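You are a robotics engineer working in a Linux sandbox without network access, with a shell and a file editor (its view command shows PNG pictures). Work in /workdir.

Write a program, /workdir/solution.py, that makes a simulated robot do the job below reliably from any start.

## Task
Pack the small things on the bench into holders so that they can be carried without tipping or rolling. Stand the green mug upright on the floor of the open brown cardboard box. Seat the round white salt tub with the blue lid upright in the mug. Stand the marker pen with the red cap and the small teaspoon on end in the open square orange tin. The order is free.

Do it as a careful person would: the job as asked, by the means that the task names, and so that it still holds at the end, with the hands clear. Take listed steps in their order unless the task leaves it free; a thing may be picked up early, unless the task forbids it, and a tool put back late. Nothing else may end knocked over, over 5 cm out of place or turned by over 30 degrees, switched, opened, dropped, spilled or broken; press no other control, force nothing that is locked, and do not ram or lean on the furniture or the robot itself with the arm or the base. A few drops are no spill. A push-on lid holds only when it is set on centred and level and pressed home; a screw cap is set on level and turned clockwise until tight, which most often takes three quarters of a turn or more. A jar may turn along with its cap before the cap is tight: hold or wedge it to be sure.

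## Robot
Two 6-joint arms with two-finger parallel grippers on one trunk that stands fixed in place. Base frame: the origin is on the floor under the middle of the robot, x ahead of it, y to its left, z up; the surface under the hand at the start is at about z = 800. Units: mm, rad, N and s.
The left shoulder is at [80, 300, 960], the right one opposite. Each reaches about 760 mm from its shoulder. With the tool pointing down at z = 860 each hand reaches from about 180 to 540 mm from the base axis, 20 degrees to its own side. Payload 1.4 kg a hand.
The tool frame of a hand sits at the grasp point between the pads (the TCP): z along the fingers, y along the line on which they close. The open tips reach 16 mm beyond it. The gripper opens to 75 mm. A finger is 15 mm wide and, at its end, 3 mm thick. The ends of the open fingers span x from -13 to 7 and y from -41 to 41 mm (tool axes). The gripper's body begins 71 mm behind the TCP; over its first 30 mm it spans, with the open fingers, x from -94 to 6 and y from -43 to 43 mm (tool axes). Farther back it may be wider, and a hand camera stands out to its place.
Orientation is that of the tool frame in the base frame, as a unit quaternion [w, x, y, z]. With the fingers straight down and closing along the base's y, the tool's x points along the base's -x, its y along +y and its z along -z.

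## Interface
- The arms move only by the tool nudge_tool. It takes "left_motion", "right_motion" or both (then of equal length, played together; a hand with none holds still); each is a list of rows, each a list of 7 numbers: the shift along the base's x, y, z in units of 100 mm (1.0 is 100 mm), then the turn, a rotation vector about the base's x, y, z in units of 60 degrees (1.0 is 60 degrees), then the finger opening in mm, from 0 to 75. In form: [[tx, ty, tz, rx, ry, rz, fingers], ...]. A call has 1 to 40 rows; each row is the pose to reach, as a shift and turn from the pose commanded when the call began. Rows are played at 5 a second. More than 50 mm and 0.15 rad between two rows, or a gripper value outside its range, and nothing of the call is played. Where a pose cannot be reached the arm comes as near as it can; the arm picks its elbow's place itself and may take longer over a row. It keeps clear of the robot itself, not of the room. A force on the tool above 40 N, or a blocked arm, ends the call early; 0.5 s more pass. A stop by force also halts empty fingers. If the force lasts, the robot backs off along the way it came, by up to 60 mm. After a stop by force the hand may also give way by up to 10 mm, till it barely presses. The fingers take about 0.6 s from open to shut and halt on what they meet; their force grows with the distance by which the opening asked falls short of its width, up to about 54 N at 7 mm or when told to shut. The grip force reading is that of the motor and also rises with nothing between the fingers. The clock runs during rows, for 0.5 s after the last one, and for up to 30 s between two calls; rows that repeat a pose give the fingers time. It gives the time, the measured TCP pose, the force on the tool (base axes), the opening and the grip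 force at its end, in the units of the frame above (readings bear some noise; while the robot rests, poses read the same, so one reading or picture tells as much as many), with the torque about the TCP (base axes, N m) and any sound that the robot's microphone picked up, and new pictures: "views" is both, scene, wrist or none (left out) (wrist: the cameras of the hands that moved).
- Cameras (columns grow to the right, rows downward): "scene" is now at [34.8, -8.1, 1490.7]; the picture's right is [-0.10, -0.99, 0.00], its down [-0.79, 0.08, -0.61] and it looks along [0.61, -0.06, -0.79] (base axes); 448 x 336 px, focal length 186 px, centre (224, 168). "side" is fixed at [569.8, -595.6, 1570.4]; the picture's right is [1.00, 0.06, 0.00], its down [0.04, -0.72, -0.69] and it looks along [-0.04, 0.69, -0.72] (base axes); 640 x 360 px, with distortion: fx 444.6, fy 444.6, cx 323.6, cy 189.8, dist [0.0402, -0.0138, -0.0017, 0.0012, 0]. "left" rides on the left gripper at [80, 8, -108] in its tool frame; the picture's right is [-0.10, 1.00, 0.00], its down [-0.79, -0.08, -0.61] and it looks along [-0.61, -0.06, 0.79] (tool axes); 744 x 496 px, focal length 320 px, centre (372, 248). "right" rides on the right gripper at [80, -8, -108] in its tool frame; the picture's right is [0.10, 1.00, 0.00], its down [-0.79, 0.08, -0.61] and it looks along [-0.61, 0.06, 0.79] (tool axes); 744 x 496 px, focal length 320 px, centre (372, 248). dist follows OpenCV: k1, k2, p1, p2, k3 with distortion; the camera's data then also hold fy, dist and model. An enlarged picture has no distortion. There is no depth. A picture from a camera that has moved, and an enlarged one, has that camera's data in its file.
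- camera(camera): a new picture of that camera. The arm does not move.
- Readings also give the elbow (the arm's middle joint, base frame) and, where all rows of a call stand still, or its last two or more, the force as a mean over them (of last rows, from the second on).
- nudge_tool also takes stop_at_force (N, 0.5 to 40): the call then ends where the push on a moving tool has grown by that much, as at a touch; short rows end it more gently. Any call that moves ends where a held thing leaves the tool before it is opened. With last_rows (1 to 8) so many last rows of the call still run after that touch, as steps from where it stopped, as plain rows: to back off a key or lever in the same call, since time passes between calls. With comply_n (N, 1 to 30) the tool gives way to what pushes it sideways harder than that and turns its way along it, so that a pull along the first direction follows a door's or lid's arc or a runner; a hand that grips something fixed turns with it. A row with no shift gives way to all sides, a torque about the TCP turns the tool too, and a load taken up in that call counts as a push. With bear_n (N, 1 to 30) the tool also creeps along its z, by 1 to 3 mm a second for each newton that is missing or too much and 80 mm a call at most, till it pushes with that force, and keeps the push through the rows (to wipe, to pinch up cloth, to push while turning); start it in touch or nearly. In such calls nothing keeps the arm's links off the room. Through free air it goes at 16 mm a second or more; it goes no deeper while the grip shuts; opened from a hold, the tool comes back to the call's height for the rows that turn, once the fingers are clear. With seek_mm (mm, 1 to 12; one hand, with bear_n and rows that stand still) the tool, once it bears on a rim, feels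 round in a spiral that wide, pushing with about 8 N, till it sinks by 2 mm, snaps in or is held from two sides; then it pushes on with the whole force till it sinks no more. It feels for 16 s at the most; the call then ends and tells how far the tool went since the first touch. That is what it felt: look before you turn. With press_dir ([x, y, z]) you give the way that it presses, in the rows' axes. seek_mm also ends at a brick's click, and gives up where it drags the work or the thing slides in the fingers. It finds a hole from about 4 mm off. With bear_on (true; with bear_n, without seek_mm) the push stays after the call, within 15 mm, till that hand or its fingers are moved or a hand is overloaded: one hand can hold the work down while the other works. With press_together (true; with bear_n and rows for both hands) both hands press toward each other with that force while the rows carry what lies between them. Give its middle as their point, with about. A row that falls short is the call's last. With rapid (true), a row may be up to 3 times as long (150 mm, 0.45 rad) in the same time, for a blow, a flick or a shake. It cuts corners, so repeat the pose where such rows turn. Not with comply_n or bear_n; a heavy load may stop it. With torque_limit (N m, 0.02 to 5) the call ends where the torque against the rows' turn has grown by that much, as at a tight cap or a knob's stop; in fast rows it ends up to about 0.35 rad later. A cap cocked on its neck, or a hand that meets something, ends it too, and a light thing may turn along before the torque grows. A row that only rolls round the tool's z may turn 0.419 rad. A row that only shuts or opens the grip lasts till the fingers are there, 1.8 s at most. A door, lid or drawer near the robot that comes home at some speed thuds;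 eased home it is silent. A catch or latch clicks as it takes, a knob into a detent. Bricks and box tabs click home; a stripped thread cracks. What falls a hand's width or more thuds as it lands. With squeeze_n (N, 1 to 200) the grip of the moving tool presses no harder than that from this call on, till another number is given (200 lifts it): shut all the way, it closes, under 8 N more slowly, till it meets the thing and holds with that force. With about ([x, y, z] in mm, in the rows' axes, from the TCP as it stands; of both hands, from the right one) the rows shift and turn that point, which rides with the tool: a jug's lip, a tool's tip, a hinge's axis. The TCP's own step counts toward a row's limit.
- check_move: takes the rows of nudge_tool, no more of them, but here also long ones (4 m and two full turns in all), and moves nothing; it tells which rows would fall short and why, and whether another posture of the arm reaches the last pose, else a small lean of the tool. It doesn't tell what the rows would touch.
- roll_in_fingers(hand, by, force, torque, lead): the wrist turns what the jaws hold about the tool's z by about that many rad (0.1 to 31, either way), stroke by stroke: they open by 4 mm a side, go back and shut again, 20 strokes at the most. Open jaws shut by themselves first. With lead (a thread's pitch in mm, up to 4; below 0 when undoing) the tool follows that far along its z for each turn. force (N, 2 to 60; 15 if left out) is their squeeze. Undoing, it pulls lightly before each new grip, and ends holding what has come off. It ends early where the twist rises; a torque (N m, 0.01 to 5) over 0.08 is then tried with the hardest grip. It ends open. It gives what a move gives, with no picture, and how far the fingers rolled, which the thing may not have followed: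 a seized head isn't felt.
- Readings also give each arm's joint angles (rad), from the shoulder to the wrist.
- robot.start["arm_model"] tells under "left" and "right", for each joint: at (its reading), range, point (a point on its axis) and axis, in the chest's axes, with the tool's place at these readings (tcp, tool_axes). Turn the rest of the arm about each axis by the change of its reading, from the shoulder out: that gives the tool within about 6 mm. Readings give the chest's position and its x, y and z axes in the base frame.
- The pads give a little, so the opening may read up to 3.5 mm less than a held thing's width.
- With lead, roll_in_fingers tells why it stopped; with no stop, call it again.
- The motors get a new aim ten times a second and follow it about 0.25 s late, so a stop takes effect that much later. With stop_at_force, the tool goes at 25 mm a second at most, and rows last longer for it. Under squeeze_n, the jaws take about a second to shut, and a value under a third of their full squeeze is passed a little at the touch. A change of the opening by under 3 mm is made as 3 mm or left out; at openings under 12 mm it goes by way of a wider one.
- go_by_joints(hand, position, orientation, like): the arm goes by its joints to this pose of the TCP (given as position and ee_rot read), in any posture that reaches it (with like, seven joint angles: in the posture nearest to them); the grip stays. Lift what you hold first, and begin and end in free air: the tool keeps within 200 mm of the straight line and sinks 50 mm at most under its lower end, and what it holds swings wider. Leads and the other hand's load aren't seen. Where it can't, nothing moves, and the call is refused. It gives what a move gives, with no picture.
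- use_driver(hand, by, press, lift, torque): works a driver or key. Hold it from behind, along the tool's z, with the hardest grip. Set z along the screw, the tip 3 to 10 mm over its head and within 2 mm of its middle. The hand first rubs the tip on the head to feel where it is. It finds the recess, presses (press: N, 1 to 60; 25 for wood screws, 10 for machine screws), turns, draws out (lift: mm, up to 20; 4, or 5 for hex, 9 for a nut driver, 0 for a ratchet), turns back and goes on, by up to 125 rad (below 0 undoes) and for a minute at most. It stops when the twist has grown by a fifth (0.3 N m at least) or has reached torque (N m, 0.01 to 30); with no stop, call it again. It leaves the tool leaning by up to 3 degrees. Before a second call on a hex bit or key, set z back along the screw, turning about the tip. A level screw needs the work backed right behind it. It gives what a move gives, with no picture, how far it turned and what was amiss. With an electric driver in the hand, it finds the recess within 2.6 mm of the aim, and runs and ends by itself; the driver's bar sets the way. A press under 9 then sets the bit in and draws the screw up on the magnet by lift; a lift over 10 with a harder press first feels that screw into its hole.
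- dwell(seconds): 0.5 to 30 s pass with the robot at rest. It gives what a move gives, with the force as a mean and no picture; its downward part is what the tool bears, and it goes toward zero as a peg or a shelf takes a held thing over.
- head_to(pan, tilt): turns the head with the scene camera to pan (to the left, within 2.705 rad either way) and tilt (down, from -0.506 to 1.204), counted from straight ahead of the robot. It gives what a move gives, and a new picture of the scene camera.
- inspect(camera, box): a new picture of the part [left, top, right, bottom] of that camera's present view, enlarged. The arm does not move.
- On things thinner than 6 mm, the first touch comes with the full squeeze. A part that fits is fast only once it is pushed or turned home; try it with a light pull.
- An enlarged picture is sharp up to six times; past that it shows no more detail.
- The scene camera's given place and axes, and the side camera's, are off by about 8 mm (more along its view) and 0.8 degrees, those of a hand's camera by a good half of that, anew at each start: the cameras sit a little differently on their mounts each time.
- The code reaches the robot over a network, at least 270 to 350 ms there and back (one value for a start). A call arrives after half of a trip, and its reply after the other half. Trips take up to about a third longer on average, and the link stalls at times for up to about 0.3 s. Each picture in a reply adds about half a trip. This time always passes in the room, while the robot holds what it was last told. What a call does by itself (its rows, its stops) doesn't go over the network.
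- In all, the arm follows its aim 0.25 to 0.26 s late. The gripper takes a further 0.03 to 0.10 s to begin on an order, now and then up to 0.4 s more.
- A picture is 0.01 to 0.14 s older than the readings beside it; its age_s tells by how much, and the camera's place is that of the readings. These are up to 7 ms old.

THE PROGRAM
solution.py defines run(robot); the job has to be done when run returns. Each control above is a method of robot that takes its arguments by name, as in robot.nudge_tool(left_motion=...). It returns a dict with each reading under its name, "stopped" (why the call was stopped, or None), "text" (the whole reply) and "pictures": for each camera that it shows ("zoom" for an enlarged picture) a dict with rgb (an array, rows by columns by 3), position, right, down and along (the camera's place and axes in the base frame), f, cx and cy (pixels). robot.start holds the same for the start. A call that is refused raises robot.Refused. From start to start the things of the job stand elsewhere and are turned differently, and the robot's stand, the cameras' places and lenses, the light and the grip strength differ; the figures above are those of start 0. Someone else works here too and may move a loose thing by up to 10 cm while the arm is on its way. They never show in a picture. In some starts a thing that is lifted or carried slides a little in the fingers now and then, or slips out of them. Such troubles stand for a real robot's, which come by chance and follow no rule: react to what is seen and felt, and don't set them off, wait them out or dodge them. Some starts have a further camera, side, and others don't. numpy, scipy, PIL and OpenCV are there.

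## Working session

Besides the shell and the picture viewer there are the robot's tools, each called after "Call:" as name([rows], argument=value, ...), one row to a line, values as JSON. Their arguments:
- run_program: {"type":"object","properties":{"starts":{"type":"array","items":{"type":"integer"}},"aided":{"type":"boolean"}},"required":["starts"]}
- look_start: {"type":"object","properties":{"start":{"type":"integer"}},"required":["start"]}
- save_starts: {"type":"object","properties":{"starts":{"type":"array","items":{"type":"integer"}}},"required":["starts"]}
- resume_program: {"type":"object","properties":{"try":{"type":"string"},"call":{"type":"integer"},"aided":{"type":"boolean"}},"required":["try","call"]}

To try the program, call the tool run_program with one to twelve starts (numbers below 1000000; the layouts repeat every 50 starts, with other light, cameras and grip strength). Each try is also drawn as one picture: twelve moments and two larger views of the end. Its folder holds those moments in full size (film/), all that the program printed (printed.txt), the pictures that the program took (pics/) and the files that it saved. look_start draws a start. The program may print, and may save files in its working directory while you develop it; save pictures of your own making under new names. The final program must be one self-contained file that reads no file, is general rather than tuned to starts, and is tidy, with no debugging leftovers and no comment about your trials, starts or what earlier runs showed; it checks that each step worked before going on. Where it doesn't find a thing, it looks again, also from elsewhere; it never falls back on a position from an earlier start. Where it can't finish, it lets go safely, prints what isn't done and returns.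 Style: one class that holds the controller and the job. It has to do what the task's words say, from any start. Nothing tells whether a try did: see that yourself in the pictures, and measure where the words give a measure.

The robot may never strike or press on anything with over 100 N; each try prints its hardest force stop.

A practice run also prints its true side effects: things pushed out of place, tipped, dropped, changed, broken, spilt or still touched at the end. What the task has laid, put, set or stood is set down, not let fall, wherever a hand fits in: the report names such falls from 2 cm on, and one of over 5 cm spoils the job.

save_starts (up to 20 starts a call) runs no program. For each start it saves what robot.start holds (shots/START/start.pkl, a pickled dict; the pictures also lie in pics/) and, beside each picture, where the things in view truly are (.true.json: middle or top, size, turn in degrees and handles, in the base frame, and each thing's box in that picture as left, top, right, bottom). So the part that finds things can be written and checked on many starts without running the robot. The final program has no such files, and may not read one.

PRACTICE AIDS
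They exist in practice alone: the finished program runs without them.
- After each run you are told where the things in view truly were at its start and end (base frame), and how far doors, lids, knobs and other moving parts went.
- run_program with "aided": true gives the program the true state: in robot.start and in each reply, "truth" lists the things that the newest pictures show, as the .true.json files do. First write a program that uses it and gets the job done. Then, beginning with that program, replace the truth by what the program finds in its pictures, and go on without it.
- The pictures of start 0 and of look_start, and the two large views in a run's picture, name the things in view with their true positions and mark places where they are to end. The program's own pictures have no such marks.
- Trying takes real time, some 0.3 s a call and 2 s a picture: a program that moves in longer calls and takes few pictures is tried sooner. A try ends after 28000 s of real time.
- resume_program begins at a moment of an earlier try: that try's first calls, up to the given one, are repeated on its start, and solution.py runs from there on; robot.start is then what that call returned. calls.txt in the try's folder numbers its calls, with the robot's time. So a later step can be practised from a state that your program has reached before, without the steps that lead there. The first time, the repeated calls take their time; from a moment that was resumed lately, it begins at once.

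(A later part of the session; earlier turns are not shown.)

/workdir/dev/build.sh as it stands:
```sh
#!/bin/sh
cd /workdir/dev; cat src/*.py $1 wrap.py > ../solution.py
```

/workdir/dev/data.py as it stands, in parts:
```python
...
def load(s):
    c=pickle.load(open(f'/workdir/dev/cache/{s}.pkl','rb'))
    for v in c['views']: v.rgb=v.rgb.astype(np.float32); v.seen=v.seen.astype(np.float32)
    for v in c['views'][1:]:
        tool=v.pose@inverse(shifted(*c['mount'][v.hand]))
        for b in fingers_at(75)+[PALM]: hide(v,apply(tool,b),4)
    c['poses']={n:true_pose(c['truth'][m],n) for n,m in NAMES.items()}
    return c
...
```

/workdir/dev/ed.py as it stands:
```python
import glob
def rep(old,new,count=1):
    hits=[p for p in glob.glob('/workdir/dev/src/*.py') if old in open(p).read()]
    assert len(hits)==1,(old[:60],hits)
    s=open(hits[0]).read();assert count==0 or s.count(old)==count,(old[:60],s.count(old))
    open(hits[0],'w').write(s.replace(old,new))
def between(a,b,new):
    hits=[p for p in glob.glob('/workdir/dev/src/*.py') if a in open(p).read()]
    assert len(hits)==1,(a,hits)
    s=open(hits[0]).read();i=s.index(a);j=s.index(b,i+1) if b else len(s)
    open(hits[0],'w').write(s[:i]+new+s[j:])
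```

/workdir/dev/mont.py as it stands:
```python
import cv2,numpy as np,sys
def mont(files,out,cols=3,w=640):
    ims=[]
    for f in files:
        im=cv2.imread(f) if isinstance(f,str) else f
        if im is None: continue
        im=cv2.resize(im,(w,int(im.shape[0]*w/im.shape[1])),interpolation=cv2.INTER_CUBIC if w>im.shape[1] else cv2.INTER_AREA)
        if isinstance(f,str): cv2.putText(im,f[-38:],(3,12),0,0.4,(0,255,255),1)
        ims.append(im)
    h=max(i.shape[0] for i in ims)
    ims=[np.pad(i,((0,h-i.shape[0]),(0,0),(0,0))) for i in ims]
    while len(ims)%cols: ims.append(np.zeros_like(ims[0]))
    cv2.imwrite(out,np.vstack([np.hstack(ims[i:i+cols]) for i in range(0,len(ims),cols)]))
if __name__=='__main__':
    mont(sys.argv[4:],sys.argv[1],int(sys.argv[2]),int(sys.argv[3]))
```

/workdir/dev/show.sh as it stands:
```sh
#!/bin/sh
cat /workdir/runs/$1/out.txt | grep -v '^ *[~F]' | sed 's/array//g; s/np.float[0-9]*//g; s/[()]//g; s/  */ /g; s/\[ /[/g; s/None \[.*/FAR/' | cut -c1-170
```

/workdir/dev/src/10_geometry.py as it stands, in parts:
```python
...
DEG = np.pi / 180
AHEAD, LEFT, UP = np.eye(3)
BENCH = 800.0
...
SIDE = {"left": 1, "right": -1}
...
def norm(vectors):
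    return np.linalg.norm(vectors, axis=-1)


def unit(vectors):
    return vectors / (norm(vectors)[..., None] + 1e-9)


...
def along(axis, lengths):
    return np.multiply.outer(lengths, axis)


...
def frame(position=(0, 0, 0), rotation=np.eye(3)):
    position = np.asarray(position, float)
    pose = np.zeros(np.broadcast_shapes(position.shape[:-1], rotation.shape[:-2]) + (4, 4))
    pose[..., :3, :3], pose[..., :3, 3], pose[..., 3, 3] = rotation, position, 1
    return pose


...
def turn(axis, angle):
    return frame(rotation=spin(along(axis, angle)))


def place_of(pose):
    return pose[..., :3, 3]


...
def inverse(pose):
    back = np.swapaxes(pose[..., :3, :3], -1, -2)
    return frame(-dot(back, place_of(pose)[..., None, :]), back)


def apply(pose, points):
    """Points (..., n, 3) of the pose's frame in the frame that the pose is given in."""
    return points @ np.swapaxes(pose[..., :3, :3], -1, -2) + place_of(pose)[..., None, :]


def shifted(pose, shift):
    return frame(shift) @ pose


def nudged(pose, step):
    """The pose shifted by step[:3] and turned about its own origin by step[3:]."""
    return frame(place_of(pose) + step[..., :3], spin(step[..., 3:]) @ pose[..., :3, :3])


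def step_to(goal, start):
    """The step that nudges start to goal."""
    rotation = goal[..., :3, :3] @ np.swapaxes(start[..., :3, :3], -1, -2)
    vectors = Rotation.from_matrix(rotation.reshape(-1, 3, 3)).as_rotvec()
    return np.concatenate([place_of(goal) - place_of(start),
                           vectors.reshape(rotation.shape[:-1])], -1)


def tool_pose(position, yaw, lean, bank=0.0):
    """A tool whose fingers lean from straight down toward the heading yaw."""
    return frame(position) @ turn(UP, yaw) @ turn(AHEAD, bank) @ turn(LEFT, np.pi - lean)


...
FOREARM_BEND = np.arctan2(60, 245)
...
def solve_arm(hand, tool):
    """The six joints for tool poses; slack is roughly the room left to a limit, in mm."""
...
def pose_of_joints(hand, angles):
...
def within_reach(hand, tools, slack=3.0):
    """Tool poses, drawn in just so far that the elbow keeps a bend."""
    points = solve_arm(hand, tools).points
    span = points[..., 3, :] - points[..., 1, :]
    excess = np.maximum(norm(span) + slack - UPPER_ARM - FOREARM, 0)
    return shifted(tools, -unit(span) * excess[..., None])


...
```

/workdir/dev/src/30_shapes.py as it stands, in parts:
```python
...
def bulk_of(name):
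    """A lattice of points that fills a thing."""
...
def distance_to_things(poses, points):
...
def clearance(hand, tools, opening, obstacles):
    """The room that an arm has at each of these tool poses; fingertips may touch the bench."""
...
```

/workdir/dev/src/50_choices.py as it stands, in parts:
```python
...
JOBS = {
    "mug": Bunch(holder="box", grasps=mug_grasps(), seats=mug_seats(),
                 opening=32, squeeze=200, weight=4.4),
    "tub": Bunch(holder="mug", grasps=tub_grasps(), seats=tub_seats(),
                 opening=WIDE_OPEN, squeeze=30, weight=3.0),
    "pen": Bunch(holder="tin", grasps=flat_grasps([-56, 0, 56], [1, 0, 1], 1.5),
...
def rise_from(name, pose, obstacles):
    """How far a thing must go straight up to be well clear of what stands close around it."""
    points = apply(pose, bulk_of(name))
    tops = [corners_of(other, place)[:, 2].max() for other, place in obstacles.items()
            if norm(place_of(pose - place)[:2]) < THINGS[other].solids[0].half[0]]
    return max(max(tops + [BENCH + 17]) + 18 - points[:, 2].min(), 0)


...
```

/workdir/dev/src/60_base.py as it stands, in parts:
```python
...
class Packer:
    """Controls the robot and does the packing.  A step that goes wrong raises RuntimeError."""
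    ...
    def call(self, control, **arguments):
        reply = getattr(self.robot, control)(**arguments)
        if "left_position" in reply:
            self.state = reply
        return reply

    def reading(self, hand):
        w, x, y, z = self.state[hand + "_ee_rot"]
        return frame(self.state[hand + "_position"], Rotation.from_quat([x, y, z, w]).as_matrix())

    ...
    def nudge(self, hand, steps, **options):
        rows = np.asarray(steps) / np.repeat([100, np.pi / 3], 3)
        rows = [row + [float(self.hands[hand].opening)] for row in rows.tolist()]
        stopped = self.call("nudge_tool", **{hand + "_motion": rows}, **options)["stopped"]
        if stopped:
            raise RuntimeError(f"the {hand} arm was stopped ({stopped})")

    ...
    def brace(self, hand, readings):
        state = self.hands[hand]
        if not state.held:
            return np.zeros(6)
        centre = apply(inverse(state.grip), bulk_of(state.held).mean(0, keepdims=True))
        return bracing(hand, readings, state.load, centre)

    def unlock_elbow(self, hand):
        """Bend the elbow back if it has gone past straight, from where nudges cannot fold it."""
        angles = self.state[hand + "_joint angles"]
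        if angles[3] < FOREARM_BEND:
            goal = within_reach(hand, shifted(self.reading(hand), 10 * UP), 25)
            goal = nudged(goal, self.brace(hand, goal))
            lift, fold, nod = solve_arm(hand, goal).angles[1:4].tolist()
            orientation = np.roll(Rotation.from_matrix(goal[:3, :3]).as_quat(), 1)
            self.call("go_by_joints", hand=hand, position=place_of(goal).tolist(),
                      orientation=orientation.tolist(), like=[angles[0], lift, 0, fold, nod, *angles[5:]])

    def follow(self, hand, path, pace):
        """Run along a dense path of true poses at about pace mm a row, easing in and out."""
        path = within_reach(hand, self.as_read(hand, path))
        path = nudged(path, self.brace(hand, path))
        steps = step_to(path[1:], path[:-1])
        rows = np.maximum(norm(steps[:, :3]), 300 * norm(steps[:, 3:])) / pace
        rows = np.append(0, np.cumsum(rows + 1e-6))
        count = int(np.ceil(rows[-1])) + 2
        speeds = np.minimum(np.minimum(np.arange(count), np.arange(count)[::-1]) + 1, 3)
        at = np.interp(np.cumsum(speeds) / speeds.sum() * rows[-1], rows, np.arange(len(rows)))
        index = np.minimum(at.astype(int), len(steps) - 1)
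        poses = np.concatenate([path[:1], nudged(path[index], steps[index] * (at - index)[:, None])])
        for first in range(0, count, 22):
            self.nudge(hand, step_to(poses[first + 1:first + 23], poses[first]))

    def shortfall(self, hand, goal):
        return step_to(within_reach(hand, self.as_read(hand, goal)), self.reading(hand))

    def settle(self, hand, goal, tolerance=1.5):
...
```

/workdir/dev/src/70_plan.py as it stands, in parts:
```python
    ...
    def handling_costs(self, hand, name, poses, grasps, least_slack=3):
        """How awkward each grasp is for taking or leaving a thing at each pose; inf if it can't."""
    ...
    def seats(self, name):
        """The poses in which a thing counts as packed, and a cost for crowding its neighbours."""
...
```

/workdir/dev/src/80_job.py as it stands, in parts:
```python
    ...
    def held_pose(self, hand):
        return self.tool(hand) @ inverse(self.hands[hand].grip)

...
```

```bash
cd /workdir/dev && tail -3 ../runs/014_start0/out.txt; for s in 0 1 3; do echo == $s; ./show.sh 012_start$s | grep -v 'FAR\|lower' | sed -n '/MOVE pen/,$p' | head -32; done
```

```text
[710.4, 191.1, 1068.0] [0.161, 1.147, 0.0, 0.038, 0.855, 1.545, -0.01]
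[710.4, 191.1, 1068.0] [0.161, 1.147, 0.0, 0.038, 0.855, 1.545, -0.01]
cpu 0.007140706999999968
== 0
MOVE pen left 6.9 [-55.5 0. 18.2] -69/7/0 call 256
 take look [0.3 -0. 0. 0. 0. 0.5] 1.0 1.0 0.59
 take look [-0.1 0.1 0. 0. 0. 0. ] 1.0 0.98 0.66
 take look [-1.2 0.7 -0. 0. 0. -0.1] 1.0 0.99 0.68
 grip 16.1 25.6 [-1.1, 0.2, 0.5] [4.3 -1. 1.9]
 in hand [0.6 -2.2 0.4 0.4 -2.3 -0.5] 1.0 0.96 [0.52] 16.1
 put cost inf
Trying again: the pen cannot be set down as it is held.
 in hand [-0.4 -0.8 0.2 0.2 -1.9 0.4] 1.0 0.98 [0.53] 16.1
 put cost inf
Trying again: the pen cannot be set down as it is held.
 in hand [0.2 -0.3 0.2 0.1 -0.5 0.3] 1.0 0.99 [0.53] 16.1
 put cost inf
Trouble: the pen cannot be set down as it is held.
 put cost 0.0007155763104967918
 in hand [2.1 -0.3 0.3 0.3 4.3 1.4] 0.89 0.89 [0.74, 0.74, 0.52] 16.1
 unloaded [493.8 398.8 817.5]
 opened [495.9 399. 817.4]
 locate box [[692.6, 263.5, 800. ], 117, 0.83, 2.65]
 locate tub [[645.1, 244.6, 811. ], -9, 0.75, 1.51]
 locate tin [[429.1, -29.8, 800. ], 5, 0.82, 3.0]
 locate mug [[643.3, 244.7, 804. ], 109, 0.86, 1.07]
 locate pen [[443.8, 385.2, 799.1], -164, 0.82, 2.0]
 locate spoon [[612.6, -197.4, 800. ], -168, 0.72, 2.84]
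MOVE pen left 6.6 [-55.5 0. 18.2] 16/7/-0 call 306
 take look [0.2 -0.4 0.2 -0. -0. 0.1] 1.0 1.0 0.57
 take look [0. 0. 0. 0. 0. 0.] 0.0 0.0 0.69
Trouble: the pen is not where it was.
 locate box [[692.3, 263.6, 800. ], 118, 0.83, 2.56]
 locate tub [[645.1, 244.7, 811. ], -10, 0.75, 1.52]
 locate tin [[429. , -29.7, 800. ], 5, 0.81, 3.0]
 locate mug [[643.3, 244.8, 804. ], 108, 0.86, 1.07]
== 1
MOVE pen left 7.3 [-55.5 0. 18.2] 42/7/0 call 171
 take look [-0. 0.1 0.1 0. 0. -0. ] 1.0 0.97 0.7
 take look [0.8 1.2 0.4 0. 0. 0.2] 1.0 0.98 0.72
 take look [0.3 0.3 0.2 0. 0. 0. ] 1.0 0.99 0.71
 grip 16.0 27.0 [-3.5, 2.3, 1.3] [-0.7 0.3 -0.4]
 in hand [-0.4 -0.1 0.3 0. -1.9 -0.1] 1.0 0.97 [0.53] 16.0
 put cost 6.057146170611709
 holder [-0.3 -0.1 0. 0. 0. -0.3] 0.87 [0.68, 0.73] [[0.1, -0. ], [1.1, 0.2]]
 in hand [-0.5 -0. 2. 0.1 2.2 0.5] 0.52 0.97 [0.19, 0.69, 0.53] 16.0
 unloaded [491.2 -227.5 926.8]
 opened [490.9 -227.4 925.6]
 locate box [[583.2, 280.2, 800. ], 13, 0.94, 2.39]
 locate tub [[607. , 278.3, 811. ], 19, 0.77, 1.52]
 locate tin [[483.7, -212.7, 800. ], 75, 0.7, 2.49]
 locate mug [[603.1, 279.1, 804. ], 170, 0.96, 1.53]
 locate pen [[498.1, -239.7, 870. ], 123, 0.56, 1.23]
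 locate spoon [[373.7, -263.3, 800. ], 116, 0.71, 2.0]
 locate pen [[497.9, -239.9, 870.1], 124, 0.57, 1.24]
 locate pen [[232.5, 199.9, 800. ], -94, 0.26, 2.0, [599.1, -631.1, 800. ], -172, 0.18, 1.92]
 locate pen [[461.5, -220.2, 867.4], -150, 0.0, 0.78, [473. , -225.9, 865.7], -152, 0.0, 0.78]
 locate pen [[232.5, 199.9, 800. ], -94, 0.26, 2.0, [599.1, -631.1, 800. ], -172, 0.18, 1.92]
 locate pen [[995.5, -365.4, 800. ], 140, 0.07, 3.0, [1024.4, -392.5, 800. ], 140, 0.05, 3.0]
 locate pen [[200.7, 358.8, 800. ], 90, 0.24, 2.0]
 locate pen []
 locate pen [[490.9, -198.6, 869.5], -150, 0.0, 0.0, [485.6, -211.6, 870.2], -150, 0.0, 0.0]
 locate pen []
 locate pen []
 locate pen [[490.9, -198.6, 869.5], -150, 0.0, 0.0, [485.6, -211.6, 870.2], -150, 0.0, 0.0]
 locate pen []
 locate pen []
 locate pen [[490.9, -198.6, 869.5], -150, 0.0, 0.0, [485.6, -211.6, 870.2], -150, 0.0, 0.0]
 locate pen []
== 3
MOVE pen right 9.4 [-55.5 0. 18.2] 139/7/0 call 204
 take look [0.1 0.3 0.1 0. 0. -0. ] 0.9 1.0 0.54
 take look [0.3 -0.1 0.2 0. 0. 0.1] 0.88 0.99 0.62
 take look [0.1 -0.2 0.2 0. 0. -0.2] 0.9 0.97 0.69
 grip 15.7 31.1 [-2.4, -2.7, 0.4] [-0.5 0.6 1.6]
 in hand [-0.8 -0.2 0.8 0. -2.9 0.1] 0.91 0.98 [0.5] 15.7
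 put cost inf
Trying again: the pen cannot be set down as it is held.
 in hand [-0.1 -0.2 -0.1 0.1 -1.3 0.1] 0.89 0.99 [0.51] 15.7
 put cost inf
Trying again: the pen cannot be set down as it is held.
 in hand [0. 0.2 -0.1 -0. -0.8 0.3] 0.85 0.99 [0.5] 15.7
 put cost inf
Trouble: the pen cannot be set down as it is held.
 put cost 0.1095179784177179
 in hand [1. 0.4 -0.9 -0.1 4.4 -0.7] 0.95 0.93 [0.7, 0.64, 0.5] 15.7
 unloaded [479. -424.3 816.3]
 opened [483.7 -420.2 816.6]
 locate box [[585.9, 343.5, 800. ], 75, 0.88, 2.49]
 locate tub [[592. , 339.4, 811. ], 11, 0.71, 1.52]
 locate tin [[541., -92., 800.], 27, 0.69, 3.0]
 locate mug [[587.9, 339.2, 804. ], 15, 0.89, 1.51]
 locate pen [[440.6, -386.7, 799.7], 135, 0.87, 2.0]
 locate spoon [[458.2, -229.2, 800. ], -36, 0.83, 2.03]
MOVE pen right 8.1 [-55.5 0. 18.2] -45/7/0 call 259
 take look [0.2 -0.1 0.2 -0. 0. 0.3] 1.0 0.99 0.63
 take look [-0.2 0.2 -0. 0. 0. 0.1] 1.0 1.0 0.56
 take look [-0.4 0.1 0.1 -0. -0. -0.2] 1.0 0.97 0.7
 grip 15.7 31.4 [2.8, -0.6, -0.7] [2.6 -1.2 1.2]
 in hand [-1.3 -0.4 0.8 0.1 -2.5 0.2] 1.0 0.97 [0.51] 15.7
 put cost inf
Trying again: the pen cannot be set down as it is held.
```

```bash
cd /workdir/dev && python3 - <<'E'
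import pickle
L=pickle.load(open('/workdir/runs/014_start0/log.pkl','rb'))
for n,k,o in L[1:]: print(n,k if n!='nudge_tool' else '',[l for l in o['text'].split('\n') if not l.startswith(('right','chest','head'))])
E
cat > /tmp/t.py <<'E'
def run(robot):
    j=Packer.__new__(Packer);j.robot=robot;j.state=robot.start;hand='left'
    j.hands={h:Bunch(opening=0,load=4.4,held='mug',grip=frame([-33,12,89])@tool_pose([0,0,0],0,66*DEG),model=None) for h in SIDE}
    for back in (40,60,100):
        angles = j.state[hand + "_joint angles"]
        goal = within_reach(hand, shifted(j.reading(hand), 10 * UP), back)
        goal = nudged(goal, j.brace(hand, goal))
        lift, fold, nod = solve_arm(hand, goal).angles[1:4].tolist()
        orientation = np.roll(Rotation.from_matrix(goal[:3, :3]).as_quat(), 1)
        j.call("go_by_joints", hand=hand, position=place_of(goal).tolist(),orientation=orientation.tolist(), like=[angles[0], lift, 0, fold, nod, *angles[5:]])
        print(back,place_of(goal),j.state['time_s'],j.state['left_position'],j.state['left_joint angles'])
E
./build.sh /tmp/t.py
```

```text
go_by_joints {'hand': 'left', 'position': [705.2995422790243, 193.16830535052497, 1095.944566173556], 'orientation': [0.5775289403362399, 0.07671395825497648, 0.8111448673101913, -0.05117905742865504], 'like': [0.159, 0.7324109612067251, 0, 0.838504224544999, 0.33381432763840246, 1.552, -0.019]} ['time_s: 173.4', 'left_position: [710.4, 191.1, 1068.0]', 'left_ee_rot: [0.521, 0.079, 0.848, -0.05]', 'left_contact_force: [1.8, -0.5, -1.4]', 'left_moment: [-0.08, -0.17, 0.02]', 'left_width: 9.6', 'left_grasp_force: 54.0', 'left_joint angles: [0.161, 1.147, 0.0, 0.038, 0.855, 1.545, -0.01]', 'left_elbow: [317.1, 257.9, 1067.9]', 'stops so far: 2']
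nudge_tool  ['time_s: 175.3', 'left_position: [710.4, 191.1, 1068.0]', 'left_ee_rot: [0.521, 0.08, 0.848, -0.051]', 'left_contact_force: [2.9, -1.0, -2.8]', 'left_moment: [-0.05, -0.13, 0.01]', 'left_width: 9.6', 'left_grasp_force: 54.0', 'left_joint angles: [0.161, 1.147, 0.0, 0.038, 0.855, 1.545, -0.01]', 'left_elbow: [317.1, 257.9, 1067.9]', "left joints allow a turn about the tool's z of: [1.92, -2.094]", 'stops so far: 2']
```

Call:
resume_program(try="012_start0", call=112)

```text
start 0: the program ran to its end; ended at 176 s after 3 calls; force stops 0; side effects: mug is still touched; picture: runs/015_start0/film.png
truly, at the start (base frame, mm): mug middle [713.0, -25.0, 847.0], turned 79.0 degrees; bag box top [719.0, 260.0, 804.0], turned -63.0 degrees; salt tub middle [417.0, 206.0, 861.0], turned 164.0 degrees; marker pen middle [508.0, 200.0, 809.0], turned 112.0 degrees; black tea tin middle [438.0, -27.0, 856.0], turned 5.0 degrees; teaspoon middle [620.0, -196.0, 807.0], turned -168.0 degrees; box for folded bags middle [719.0, 260.0, 845.0], turned -63.0 degrees; rubber stamp middle [680.0, -490.0, 839.0], turned -90.0 degrees; left packing bench drawer middle [673.0, 188.0, 672.0], slid to 0.0 (shut 0.0, open 620.0); right packing bench drawer middle [673.0, -528.0, 672.0], slid to 0.0 (shut 0.0, open 620.0); flour scoop middle [810.0, -345.0, 821.0], turned 0.0 degrees; ink pad middle [690.0, -620.0, 808.0], turned -90.0 degrees
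truly, at the end (base frame, mm): mug middle [694.0, 246.0, 996.0], turned 115.0 degrees; bag box top [719.0, 260.0, 804.0], turned -63.0 degrees; salt tub middle [417.0, 206.0, 861.0], turned 164.0 degrees; marker pen middle [508.0, 200.0, 809.0], turned 112.0 degrees; black tea tin middle [438.0, -27.0, 856.0], turned 5.0 degrees; teaspoon middle [620.0, -196.0, 807.0], turned -168.0 degrees; box for folded bags middle [719.0, 260.0, 845.0], turned -63.0 degrees; left packing bench drawer middle [673.0, 188.0, 672.0], slid to 0.0 (shut 0.0, open 620.0); plastic bag middle [1008.0, 358.0, 813.0], its own corners [[928.0, 161.0, 800.0], [1127.0, 181.0, 818.0], [1045.0, 604.0, 810.0], [910.0, 579.0, 804.0]], 71% lying open
truly, parts that move: left packing bench drawer slides from 0 (shut) to 620 (open) mm: 0 at the start, 0 to 0 on the way, 0 at the end; right packing bench drawer slides from 0 (shut) to 620 (open) mm: 0 at the start, 0 to 0 on the way, 0 at the end
```

```bash
cd /workdir/dev && cat ../runs/015_start0/out.txt
```

```text
40 [ 693.2  195.1 1088. ] 173.6 [712.8, 192.0, 1064.5] [0.161, 1.155, 0.0, 0.037, 0.846, 1.552, -0.009]
60 [ 673.1  197.6 1099.1] 174.8 [712.8, 192.0, 1064.5] [0.161, 1.155, 0.0, 0.037, 0.846, 1.552, -0.009]
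100 [ 641.   202.8 1076.6] 176.0 [712.8, 192.0, 1064.5] [0.161, 1.155, 0.0, 0.037, 0.846, 1.552, -0.009]
cpu 0.010589966000000006
```

```bash
cd /workdir/dev && cat > /tmp/t.py <<'E'
def run(robot):
    j=Packer.__new__(Packer);j.robot=robot;j.state=robot.start;hand='left'
    j.hands={h:Bunch(opening=0,load=4.4,held='mug',grip=frame([-33,12,89])@tool_pose([0,0,0],0,66*DEG),model=None) for h in SIDE}
    for out,back,dz in ((8,0,0),(0,-6,0),(12,0,0),(0,-6,0),(20,0,0),(0,-6,0),(20,0,0),(0,-6,0),(14,0,0),(0,-6,0),(14,0,0),(0,-6,0),(30,0,0),(0,-6,0),(30,0,0),(0,-6,0)):
        p=solve_arm(hand,j.reading(hand)).points;d=unit(p[3]-p[1])
        j.nudge(hand,[np.append(d*(out+back)+dz*UP,[0,0,0])])
        print(out,back,j.state['left_position'],j.state['left_joint angles'][1:5])
E
./build.sh /tmp/t.py
```

```text
(no output)
```

Call:
resume_program(try="012_start0", call=112)

```text
start 0: the program ran to its end; ended at 189 s after 16 calls; force stops 0; side effects: mug is still touched; picture: runs/016_start0/film.png
truly, at the start (base frame, mm): mug middle [713.0, -25.0, 847.0], turned 79.0 degrees; bag box top [719.0, 260.0, 804.0], turned -63.0 degrees; salt tub middle [417.0, 206.0, 861.0], turned 164.0 degrees; marker pen middle [508.0, 200.0, 809.0], turned 112.0 degrees; black tea tin middle [438.0, -27.0, 856.0], turned 5.0 degrees; teaspoon middle [620.0, -196.0, 807.0], turned -168.0 degrees; box for folded bags middle [719.0, 260.0, 845.0], turned -63.0 degrees; rubber stamp middle [680.0, -490.0, 839.0], turned -90.0 degrees; left packing bench drawer middle [673.0, 188.0, 672.0], slid to 0.0 (shut 0.0, open 620.0); right packing bench drawer middle [673.0, -528.0, 672.0], slid to 0.0 (shut 0.0, open 620.0); flour scoop middle [810.0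, -345.0, 821.0], turned 0.0 degrees; ink pad middle [690.0, -620.0, 808.0], turned -90.0 degrees
truly, at the end (base frame, mm): mug middle [696.0, 248.0, 985.0], turned 115.0 degrees; bag box top [719.0, 260.0, 804.0], turned -63.0 degrees; salt tub middle [417.0, 206.0, 861.0], turned 164.0 degrees; marker pen middle [508.0, 200.0, 809.0], turned 112.0 degrees; black tea tin middle [438.0, -27.0, 856.0], turned 5.0 degrees; teaspoon middle [620.0, -196.0, 807.0], turned -168.0 degrees; box for folded bags middle [719.0, 260.0, 845.0], turned -63.0 degrees; left packing bench drawer middle [673.0, 188.0, 672.0], slid to 0.0 (shut 0.0, open 620.0); plastic bag middle [1008.0, 358.0, 813.0], its own corners [[928.0, 161.0, 800.0], [1127.0, 181.0, 818.0], [1045.0, 604.0, 810.0], [910.0, 579.0, 804.0]], 71% lying open
truly, parts that move: left packing bench drawer slides from 0 (shut) to 620 (open) mm: 0 at the start, 0 to 0 on the way, 0 at the end; right packing bench drawer slides from 0 (shut) to 620 (open) mm: 0 at the start, 0 to 0 on the way, 0 at the end
```

```bash
cd /workdir/dev && cat ../runs/016_start0/out.txt | sed 's/left hand out of reach, approached as far as the arm can//'
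```

```text
!! 1 None [': row 1 (row 1: the arm is stretched; short by 6.0 mm and 0.0 rad)']
8 0 [720.3, 191.8, 1030.2] [1.122, 0.0, 0.22, 0.75]
0 -6 [715.6, 192.6, 1049.9] [1.18, 0.0, 0.037, 0.845]
!! 3 None [': row 1 (row 1: the arm is stretched; short by 6.0 mm and 0.0 rad)']
12 0 [720.3, 191.3, 1029.6] [1.154, 0.0, 0.161, 0.78]
!! 4 None [': row 1 (row 1: joint 3 at its end (1 is at the shoulder); short by 4.0 mm and 0.0 rad)']
0 -6 [716.9, 192.6, 1048.2] [1.173, 0.0, 0.058, 0.831]
!! 5 None [': row 1 (row 1: the arm is stretched; short by 18.0 mm and 0.0 rad)']
20 0 [720.3, 191.8, 1032.8] [1.136, 0.0, 0.185, 0.766]
0 -6 [715.4, 192.4, 1046.4] [1.183, 0.0, 0.038, 0.848]
!! 7 None [': row 1 (row 1: the arm is stretched; short by 14.0 mm and 0.0 rad)']
20 0 [719.8, 191.7, 1029.9] [1.162, 0.0, 0.138, 0.794]
!! 8 None [': row 1 (row 1: joint 3 at its end (1 is at the shoulder); short by 3.0 mm and 0.0 rad)']
0 -6 [716.6, 192.5, 1050.5] [1.178, 0.0, 0.044, 0.836]
!! 9 None [': row 1 (row 1: the arm is stretched; short by 11.0 mm and 0.0 rad)']
14 0 [720.5, 191.6, 1031.0] [1.143, 0.0, 0.175, 0.771]
0 -6 [715.7, 192.8, 1046.9] [1.183, 0.0, 0.037, 0.846]
!! 11 None [': row 1 (row 1: the arm is stretched; short by 9.0 mm and 0.0 rad)']
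14 0 [720.4, 191.8, 1030.5] [1.157, 0.0, 0.15, 0.784]
0 -6 [715.2, 193.1, 1044.6] [1.185, 0.0, 0.038, 0.852]
!! 13 None [': row 1 (row 1: the arm is stretched; short by 23.0 mm and 0.0 rad)']
30 0 [720.3, 192.5, 1031.5] [1.14, 0.0, 0.18, 0.771]
0 -6 [714.8, 194.2, 1049.8] [1.178, 0.0, 0.037, 0.85]
!! 15 None [': row 1 (row 1: the arm is stretched; short by 24.0 mm and 0.0 rad)']
30 0 [720.1, 192.9, 1027.8] [1.141, 0.0, 0.188, 0.77]
0 -6 [715.4, 193.9, 1052.4] [1.176, 0.0, 0.035, 0.845]
cpu 0.029934775000000025
```

```bash
cd /workdir/dev && cat > /tmp/t.py <<'E'
def run(robot):
    j=Packer.__new__(Packer);j.robot=robot;j.state=robot.start;hand='left'
    j.hands={h:Bunch(opening=0,load=4.4,held='mug',grip=frame([-33,12,89])@tool_pose([0,0,0],0,66*DEG),model=None) for h in SIDE}
    for k in range(3):
        arm=solve_arm(hand,j.reading(hand));d=unit(arm.points[3]-arm.points[1])
        j.nudge(hand,[np.append(d*8,[0,0,0])])
        print(j.state['left_position'],j.state['left_joint angles'][1:5])
        j.nudge(hand,[np.append(-d*15,0.14*arm.axes[3])])
        print(j.state['left_position'],j.state['left_joint angles'][1:5])
        if j.state['left_joint angles'][3]>0.3: break
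E
./build.sh /tmp/t.py
```

```text
(no output)
```

Call:
resume_program(try="012_start0", call=112)

```text
start 0: the program ran to its end; ended at 179 s after 6 calls; force stops 0; side effects: mug is still touched; picture: runs/017_start0/film.png
truly, at the start (base frame, mm): mug middle [713.0, -25.0, 847.0], turned 79.0 degrees; bag box top [719.0, 260.0, 804.0], turned -63.0 degrees; salt tub middle [417.0, 206.0, 861.0], turned 164.0 degrees; marker pen middle [508.0, 200.0, 809.0], turned 112.0 degrees; black tea tin middle [438.0, -27.0, 856.0], turned 5.0 degrees; teaspoon middle [620.0, -196.0, 807.0], turned -168.0 degrees; box for folded bags middle [719.0, 260.0, 845.0], turned -63.0 degrees; rubber stamp middle [680.0, -490.0, 839.0], turned -90.0 degrees; left packing bench drawer middle [673.0, 188.0, 672.0], slid to 0.0 (shut 0.0, open 620.0); right packing bench drawer middle [673.0, -528.0, 672.0], slid to 0.0 (shut 0.0, open 620.0); flour scoop middle [810.0, -345.0, 821.0], turned 0.0 degrees; ink pad middle [690.0, -620.0, 808.0], turned -90.0 degrees
truly, at the end (base frame, mm): mug middle [692.0, 247.0, 959.0], turned 115.0 degrees; bag box top [719.0, 260.0, 804.0], turned -63.0 degrees; salt tub middle [417.0, 206.0, 861.0], turned 164.0 degrees; marker pen middle [508.0, 200.0, 809.0], turned 112.0 degrees; black tea tin middle [438.0, -27.0, 856.0], turned 5.0 degrees; teaspoon middle [620.0, -196.0, 807.0], turned -168.0 degrees; box for folded bags middle [719.0, 260.0, 845.0], turned -63.0 degrees; left packing bench drawer middle [673.0, 188.0, 672.0], slid to 0.0 (shut 0.0, open 620.0); plastic bag middle [1008.0, 358.0, 813.0], its own corners [[928.0, 161.0, 800.0], [1127.0, 181.0, 818.0], [1045.0, 604.0, 810.0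], [910.0, 579.0, 804.0]], 71% lying open; lid middle [830.0, -180.0, 809.0], turned -90.0 degrees
truly, parts that move: left packing bench drawer slides from 0 (shut) to 620 (open) mm: 0 at the start, 0 to 0 on the way, 0 at the end; right packing bench drawer slides from 0 (shut) to 620 (open) mm: 0 at the start, 0 to 0 on the way, 0 at the end
```

```bash
cd /workdir/dev && cat ../runs/017_start0/out.txt | sed 's/left hand out of reach, approached as far as the arm can//'
```

```text
!! 1 None [': row 1 (row 1: the arm is stretched; short by 6.0 mm and 0.0 rad)']
[720.3, 191.8, 1030.2] [1.122, 0.0, 0.22, 0.75]
!! 2 None [': row 1 (row 1: the arm is stretched; short by 13.0 mm and 0.122 rad)']
[717.2, 193.8, 1033.5] [1.103, 0.0, 0.237, 0.761]
!! 3 None [': row 1 (row 1: the arm is stretched; short by 8.0 mm and 0.0 rad)']
[717.2, 193.8, 1033.2] [1.096, 0.0, 0.253, 0.752]
!! 4 None [': row 1 (row 1: the arm is stretched; short by 13.0 mm and 0.14 rad)']
[718.9, 192.6, 1031.1] [1.112, 0.0, 0.234, 0.752]
!! 5 None [': row 1 (row 1: the arm is stretched; short by 8.0 mm and 0.0 rad)']
[719.0, 192.7, 1031.4] [1.112, 0.0, 0.236, 0.752]
!! 6 None [': row 1 (row 1: the arm is stretched; short by 14.0 mm and 0.14 rad)']
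[717.4, 192.5, 1028.7] [1.114, 0.0, 0.234, 0.763]
cpu 0.010067186999999977
```

```bash
cd /workdir/dev && sed -i 's/np.append(-d\*15,0.14\*arm.axes\[3\])/np.append(np.cross(0.14*arm.axes[3],place_of(j.reading(hand))-arm.points[3])-d*3,0.14*arm.axes[3])/' /tmp/t.py && ./build.sh /tmp/t.py
```

```text
(no output)
```

Call:
resume_program(try="012_start0", call=112)

```text
start 0: the program ran to its end; ended at 174 s after 2 calls; force stops 0; side effects: mug is still touched; picture: runs/018_start0/film.png
truly, at the start (base frame, mm): mug middle [713.0, -25.0, 847.0], turned 79.0 degrees; bag box top [719.0, 260.0, 804.0], turned -63.0 degrees; salt tub middle [417.0, 206.0, 861.0], turned 164.0 degrees; marker pen middle [508.0, 200.0, 809.0], turned 112.0 degrees; black tea tin middle [438.0, -27.0, 856.0], turned 5.0 degrees; teaspoon middle [620.0, -196.0, 807.0], turned -168.0 degrees; box for folded bags middle [719.0, 260.0, 845.0], turned -63.0 degrees; rubber stamp middle [680.0, -490.0, 839.0], turned -90.0 degrees; left packing bench drawer middle [673.0, 188.0, 672.0], slid to 0.0 (shut 0.0, open 620.0); right packing bench drawer middle [673.0, -528.0, 672.0], slid to 0.0 (shut 0.0, open 620.0); flour scoop middle [810.0, -345.0, 821.0], turned 0.0 degrees; ink pad middle [690.0, -620.0, 808.0], turned -90.0 degrees
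truly, at the end (base frame, mm): mug middle [654.0, 254.0, 940.0], turned 114.0 degrees; bag box top [719.0, 260.0, 804.0], turned -63.0 degrees; salt tub middle [417.0, 206.0, 861.0], turned 164.0 degrees; marker pen middle [508.0, 200.0, 809.0], turned 112.0 degrees; black tea tin middle [438.0, -27.0, 856.0], turned 5.0 degrees; teaspoon middle [620.0, -196.0, 807.0], turned -168.0 degrees; box for folded bags middle [719.0, 260.0, 845.0], turned -63.0 degrees; left packing bench drawer middle [673.0, 188.0, 672.0], slid to 0.0 (shut 0.0, open 620.0); plastic bag middle [1008.0, 358.0, 813.0], its own corners [[928.0, 161.0, 800.0], [1127.0, 181.0, 818.0], [1045.0, 604.0, 810.0], [910.0, 579.0, 804.0]], 71% lying open; lid middle [830.0, -180.0, 809.0], turned -90.0 degrees
truly, parts that move: left packing bench drawer slides from 0 (shut) to 620 (open) mm: 0 at the start, 0 to 0 on the way, 0 at the end; right packing bench drawer slides from 0 (shut) to 620 (open) mm: 0 at the start, 0 to 0 on the way, 0 at the end
```

```bash
cd /workdir/dev && cat ../runs/018_start0/out.txt | sed 's/left hand out of reach, approached as far as the arm can//'
```

```text
!! 1 None [': row 1 (row 1: the arm is stretched; short by 6.0 mm and 0.0 rad)']
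[720.3, 191.8, 1030.2] [1.122, 0.0, 0.22, 0.75]
[692.2, 197.2, 1030.2] [0.885, 0.0, 0.63, 0.648]
cpu 0.0035809569999999957
```

```bash
cd /workdir/dev && python3 - <<'E'
from ed import *
between('''    def unlock_elbow(self, hand):''','''    def follow(''','''    def unlock_elbow(self, hand):
        """An elbow that has gone past straight folds back only by way of a stretch and a nod."""
        arm = solve_arm(hand, self.reading(hand))
        out, nod = unit(arm.points[3] - arm.points[1]), 0.14 * arm.axes[3]
        swept = np.cross(nod, place_of(self.reading(hand)) - arm.points[3])
        self.nudge(hand, [np.append(8 * out, 0 * nod)])
        self.nudge(hand, [np.append(swept - 3 * out, nod)])

''')
rep('''            self.nudge(hand, step_to(poses[first + 1:first + 23], poses[first]))
''','''            self.nudge(hand, step_to(poses[first + 1:first + 23], poses[first]))
            if self.state[hand + "_joint angles"][3] < FOREARM_BEND - 0.05:
                self.unlock_elbow(hand)
                raise RuntimeError(f"the {hand} arm was overstretched")
''')
E
for s in 0 1 2 3 4 31; do echo == $s; ./show.sh 012_start$s | grep -v 'FAR\|lower\|locate\|take look\|unloaded\|opened\|holder' | sed -n '/MOVE spoon/,/change/p' | head -12; done
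```

```text
== 0
MOVE spoon right 9.4 relay [-15. 0. 16.6] 12/42/0 call 400
 grip 6.5 52.0 [0.6, 0.1, -0.3] [0.4 2.2 0.1]
 in hand [0.2 -0.5 -1.8 -0.3 -1.4 -0.5] 0.94 0.98 [0.39] 6.2
 put cost 5.661079860570526
 in hand [0.5 -0.1 1.1 -0.4 1.1 0.1] 0.7 0.64 [0.0, 0.76, 0.4] 6.2
MOVE spoon right 3.0 [-58.5 0. 16. ] -31/0/0 call 477
 grip 8.2 40.6 [4.2, -0.7, 1.4] [0.5 1.6 0.3]
 in hand [-0.4 -0.4 0.5 0.2 -0.5 0.5] 1.0 1.0 [0.4] 8.2
 put cost 2.087633951998515
 in hand [-0.5 -0. -1.9 0.1 -0.9 -0.2] 0.0 1.0 [0.69, 0.83, 0.41] 8.2
 change [1190.6 274.6]
== 1
MOVE spoon right 3.3 [-58.5 0. 16. ] -63/0/0 call 326
Trouble: the spoon is not where it was.
MOVE spoon right 7.4 [-61.3 0. 16.7] -57/-21/0 call 351
 grip 7.8 43.6 [-0.7, -0.7, 2.0] [-0.3 -0.3 -0.3]
 in hand [-0.6 0.3 0.3 0.2 -1.8 -1. ] 1.0 0.99 [0.46] 7.8
 put cost 3.4637234497849874
Trying again: the right arm has no clear way.
 in hand [-0.5 0.5 0.1 -0.1 -1.2 -0.2] 1.0 0.99 [0.47] 7.8
 put cost 3.7978170820785344
Trying again: the right arm has no clear way.
 in hand [-0.9 0.1 0.2 0. -1.8 -0.2] 0.99 0.99 [0.48] 7.8
 put cost 4.447819312431748
== 2
MOVE spoon right 7.6 [52.5 0. 16. ] 13/0/0 call 349
 grip 27.4 37.4 [4.9, -0.5, 1.4] [0.3 -0.6 1.3]
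 in hand [-0.3 0.8 0.2 0. -0.7 -0. ] 1.0 0.99 [0.5] 27.4
 put cost 5.833836374596869
!! 364 stopped in row 7 right hand: the held thing left the tool; the commanded pose is now the measured one []
Trouble: the right arm was stopped stopped in row 7 right hand: the held thing left the tool; the commanded pose is now the measured one.
MOVE spoon right 8.1 [51.5 0. 16.7] 21/7/0 call 388
Trouble: the spoon is not where it was.
MOVE spoon right 8.2 [51.5 0. 16.7] 30/7/0 call 415
 grip 27.6 36.0 [2.0, -0.6, 1.1] [0.6 -0. 1.1]
 in hand [-0.6 0.4 0.2 -0.2 -0.3 0.4] 1.0 1.0 [0.5] 27.6
 put cost 6.324674534027086
== 3
MOVE spoon right 8.1 [51.5 0. 16.7] -36/7/0 call 366
 grip 27.6 36.9 [0.4, 0.6, 0.9] [0.2 1.7 -0.1]
 in hand [0. -1.1 0.7 0.2 -1.2 0.3] 1.0 1.0 [0.53] 27.6
 put cost 5.367982324105624
 in hand [-0.4 0.2 -0.4 0.1 1.2 -0.6] 0.0 1.0 [0.11, 0.76, 0.54] 27.6
 change [780.8 511.5]
== 4
MOVE spoon right 14.1 [54.4 0. 16.7] -94/-14/0 call 337
 grip 27.4 34.1 [-1.8, -0.6, 1.9] [-0.4 -0.4 0.2]
 in hand [1.4 -0.2 -0.2 0.2 -1.6 -0.2] 1.0 0.96 [0.53] 27.4
 put cost 10.699681508789652
 in hand [-1.1 0.1 -0.2 -0.5 -3.2 -0.1] 0.0 1.0 [0.0, 0.74, 0.53] 27.4
 in hand [0.4 -0.2 -0.2 -0.5 0.4 -0.2] 0.0 1.0 [0.0, 0.75, 0.53] 27.4
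 change [0. 434.1]
== 31
MOVE spoon left 10.7 [54.4 0. 16.7] -179/-14/0 call 283
 grip 27.4 35.6 [0.4, -5.4, 1.2] [-0.1 0.9 0.6]
 in hand [0.3 0.5 0.8 0.1 -0.8 -0.4] 0.87 0.98 [0.56] 27.4
 put cost 5.20085484729747
 in hand [0.3 0.4 -1.4 0.2 0. -0.1] 0.0 1.0 [0.45, 0.76, 0.55] 27.4
 change [1488.3 637. ]
```

```bash
cd /workdir/dev && cat > /tmp/d.py <<'E'
import sys;sys.path.insert(0,'/workdir/dev')
from data import *
np.set_printoptions(precision=2,suppress=True,linewidth=200)
L=pickle.load(open('/workdir/runs/012_start1/log.pkl','rb'))
st=pickle.load(open(f'/workdir/shots/1/start.pkl','rb'));job=Packer(Bunch(start=st))
i=[i for i in range(351,400) if L[i][0]=='camera' and L[i-1][2].get('right_width',99)<9][0]
job.state=L[i-1][2];hand='right'
P=lambda p,y:frame(p)@turn(UP,y*DEG)
job.poses={'box':P([583,280,800],13),'tin':P([483.7,-212.7,800],75)}
g=JOBS['spoon'].grasps[0];g=g[np.argmin(norm(place_of(g)-[-61.3,0,16.7])+(g[:,0,2]<0))]
s=job.hands[hand];s.held='spoon';s.grip=g;s.opening=0
print(place_of(job.held_pose(hand)))
goals,c=job.seats('spoon');c=c+job.handling_costs(hand,'spoon',goals,g[None])[:,0];goal=goals[c.argmin()];print(c.min())
goal=shifted(goal,(rise_from('spoon',goal,job.poses)+8)*UP)@g
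ends = solve_arm(hand, np.array([job.reading(hand), goal])).angles;print(ends)
for raised in ([0,0],[.3,.3],[.5,.5],[.5,0]):
    stops = np.insert(ends, 1, ends - along(np.eye(6)[1], np.array(raised)), axis=0)
    angles = np.concatenate([np.linspace(*stops[i:i + 2], n) for i, n in enumerate((8, 50, 8))])
    path=pose_of_joints(hand, angles);room = clearance(hand, path, 0, job.poses)
    load = apply(path @ inverse(g), bulk_of('spoon'));gaps = np.minimum(distance_to_things(job.poses, load), load[..., 2] - BENCH).min(1)
    print(raised,room.min(),room.argmin(),gaps.min(),gaps.argmin(),room[[0,-1]],gaps[[0,-1]])
E
./build.sh; python3 /tmp/d.py
```

```text
[ 401.4  -218.43  826.74]
3.035514734426576
[[-0.1   0.8   1.33  1.22  0.24  0.82]
 [ 0.09 -0.05  1.88  0.22  0.39 -0.2 ]]
[0, 0] -1.4288384345798235 22 -1.4625608728974768 35 [  2.24 126.97] [17.51 32.56]
[0.3, 0.3] 2.2378666315812374 0 2.2368343571522953 5 [  2.24 126.97] [17.51 32.56]
[0.5, 0.5] 2.2378666315812374 0 2.2368343571522953 3 [  2.24 126.97] [17.51 32.56]
[0.5, 0] 2.2378666315812374 0 2.2368343571522953 3 [  2.24 126.97] [17.51 32.56]
```

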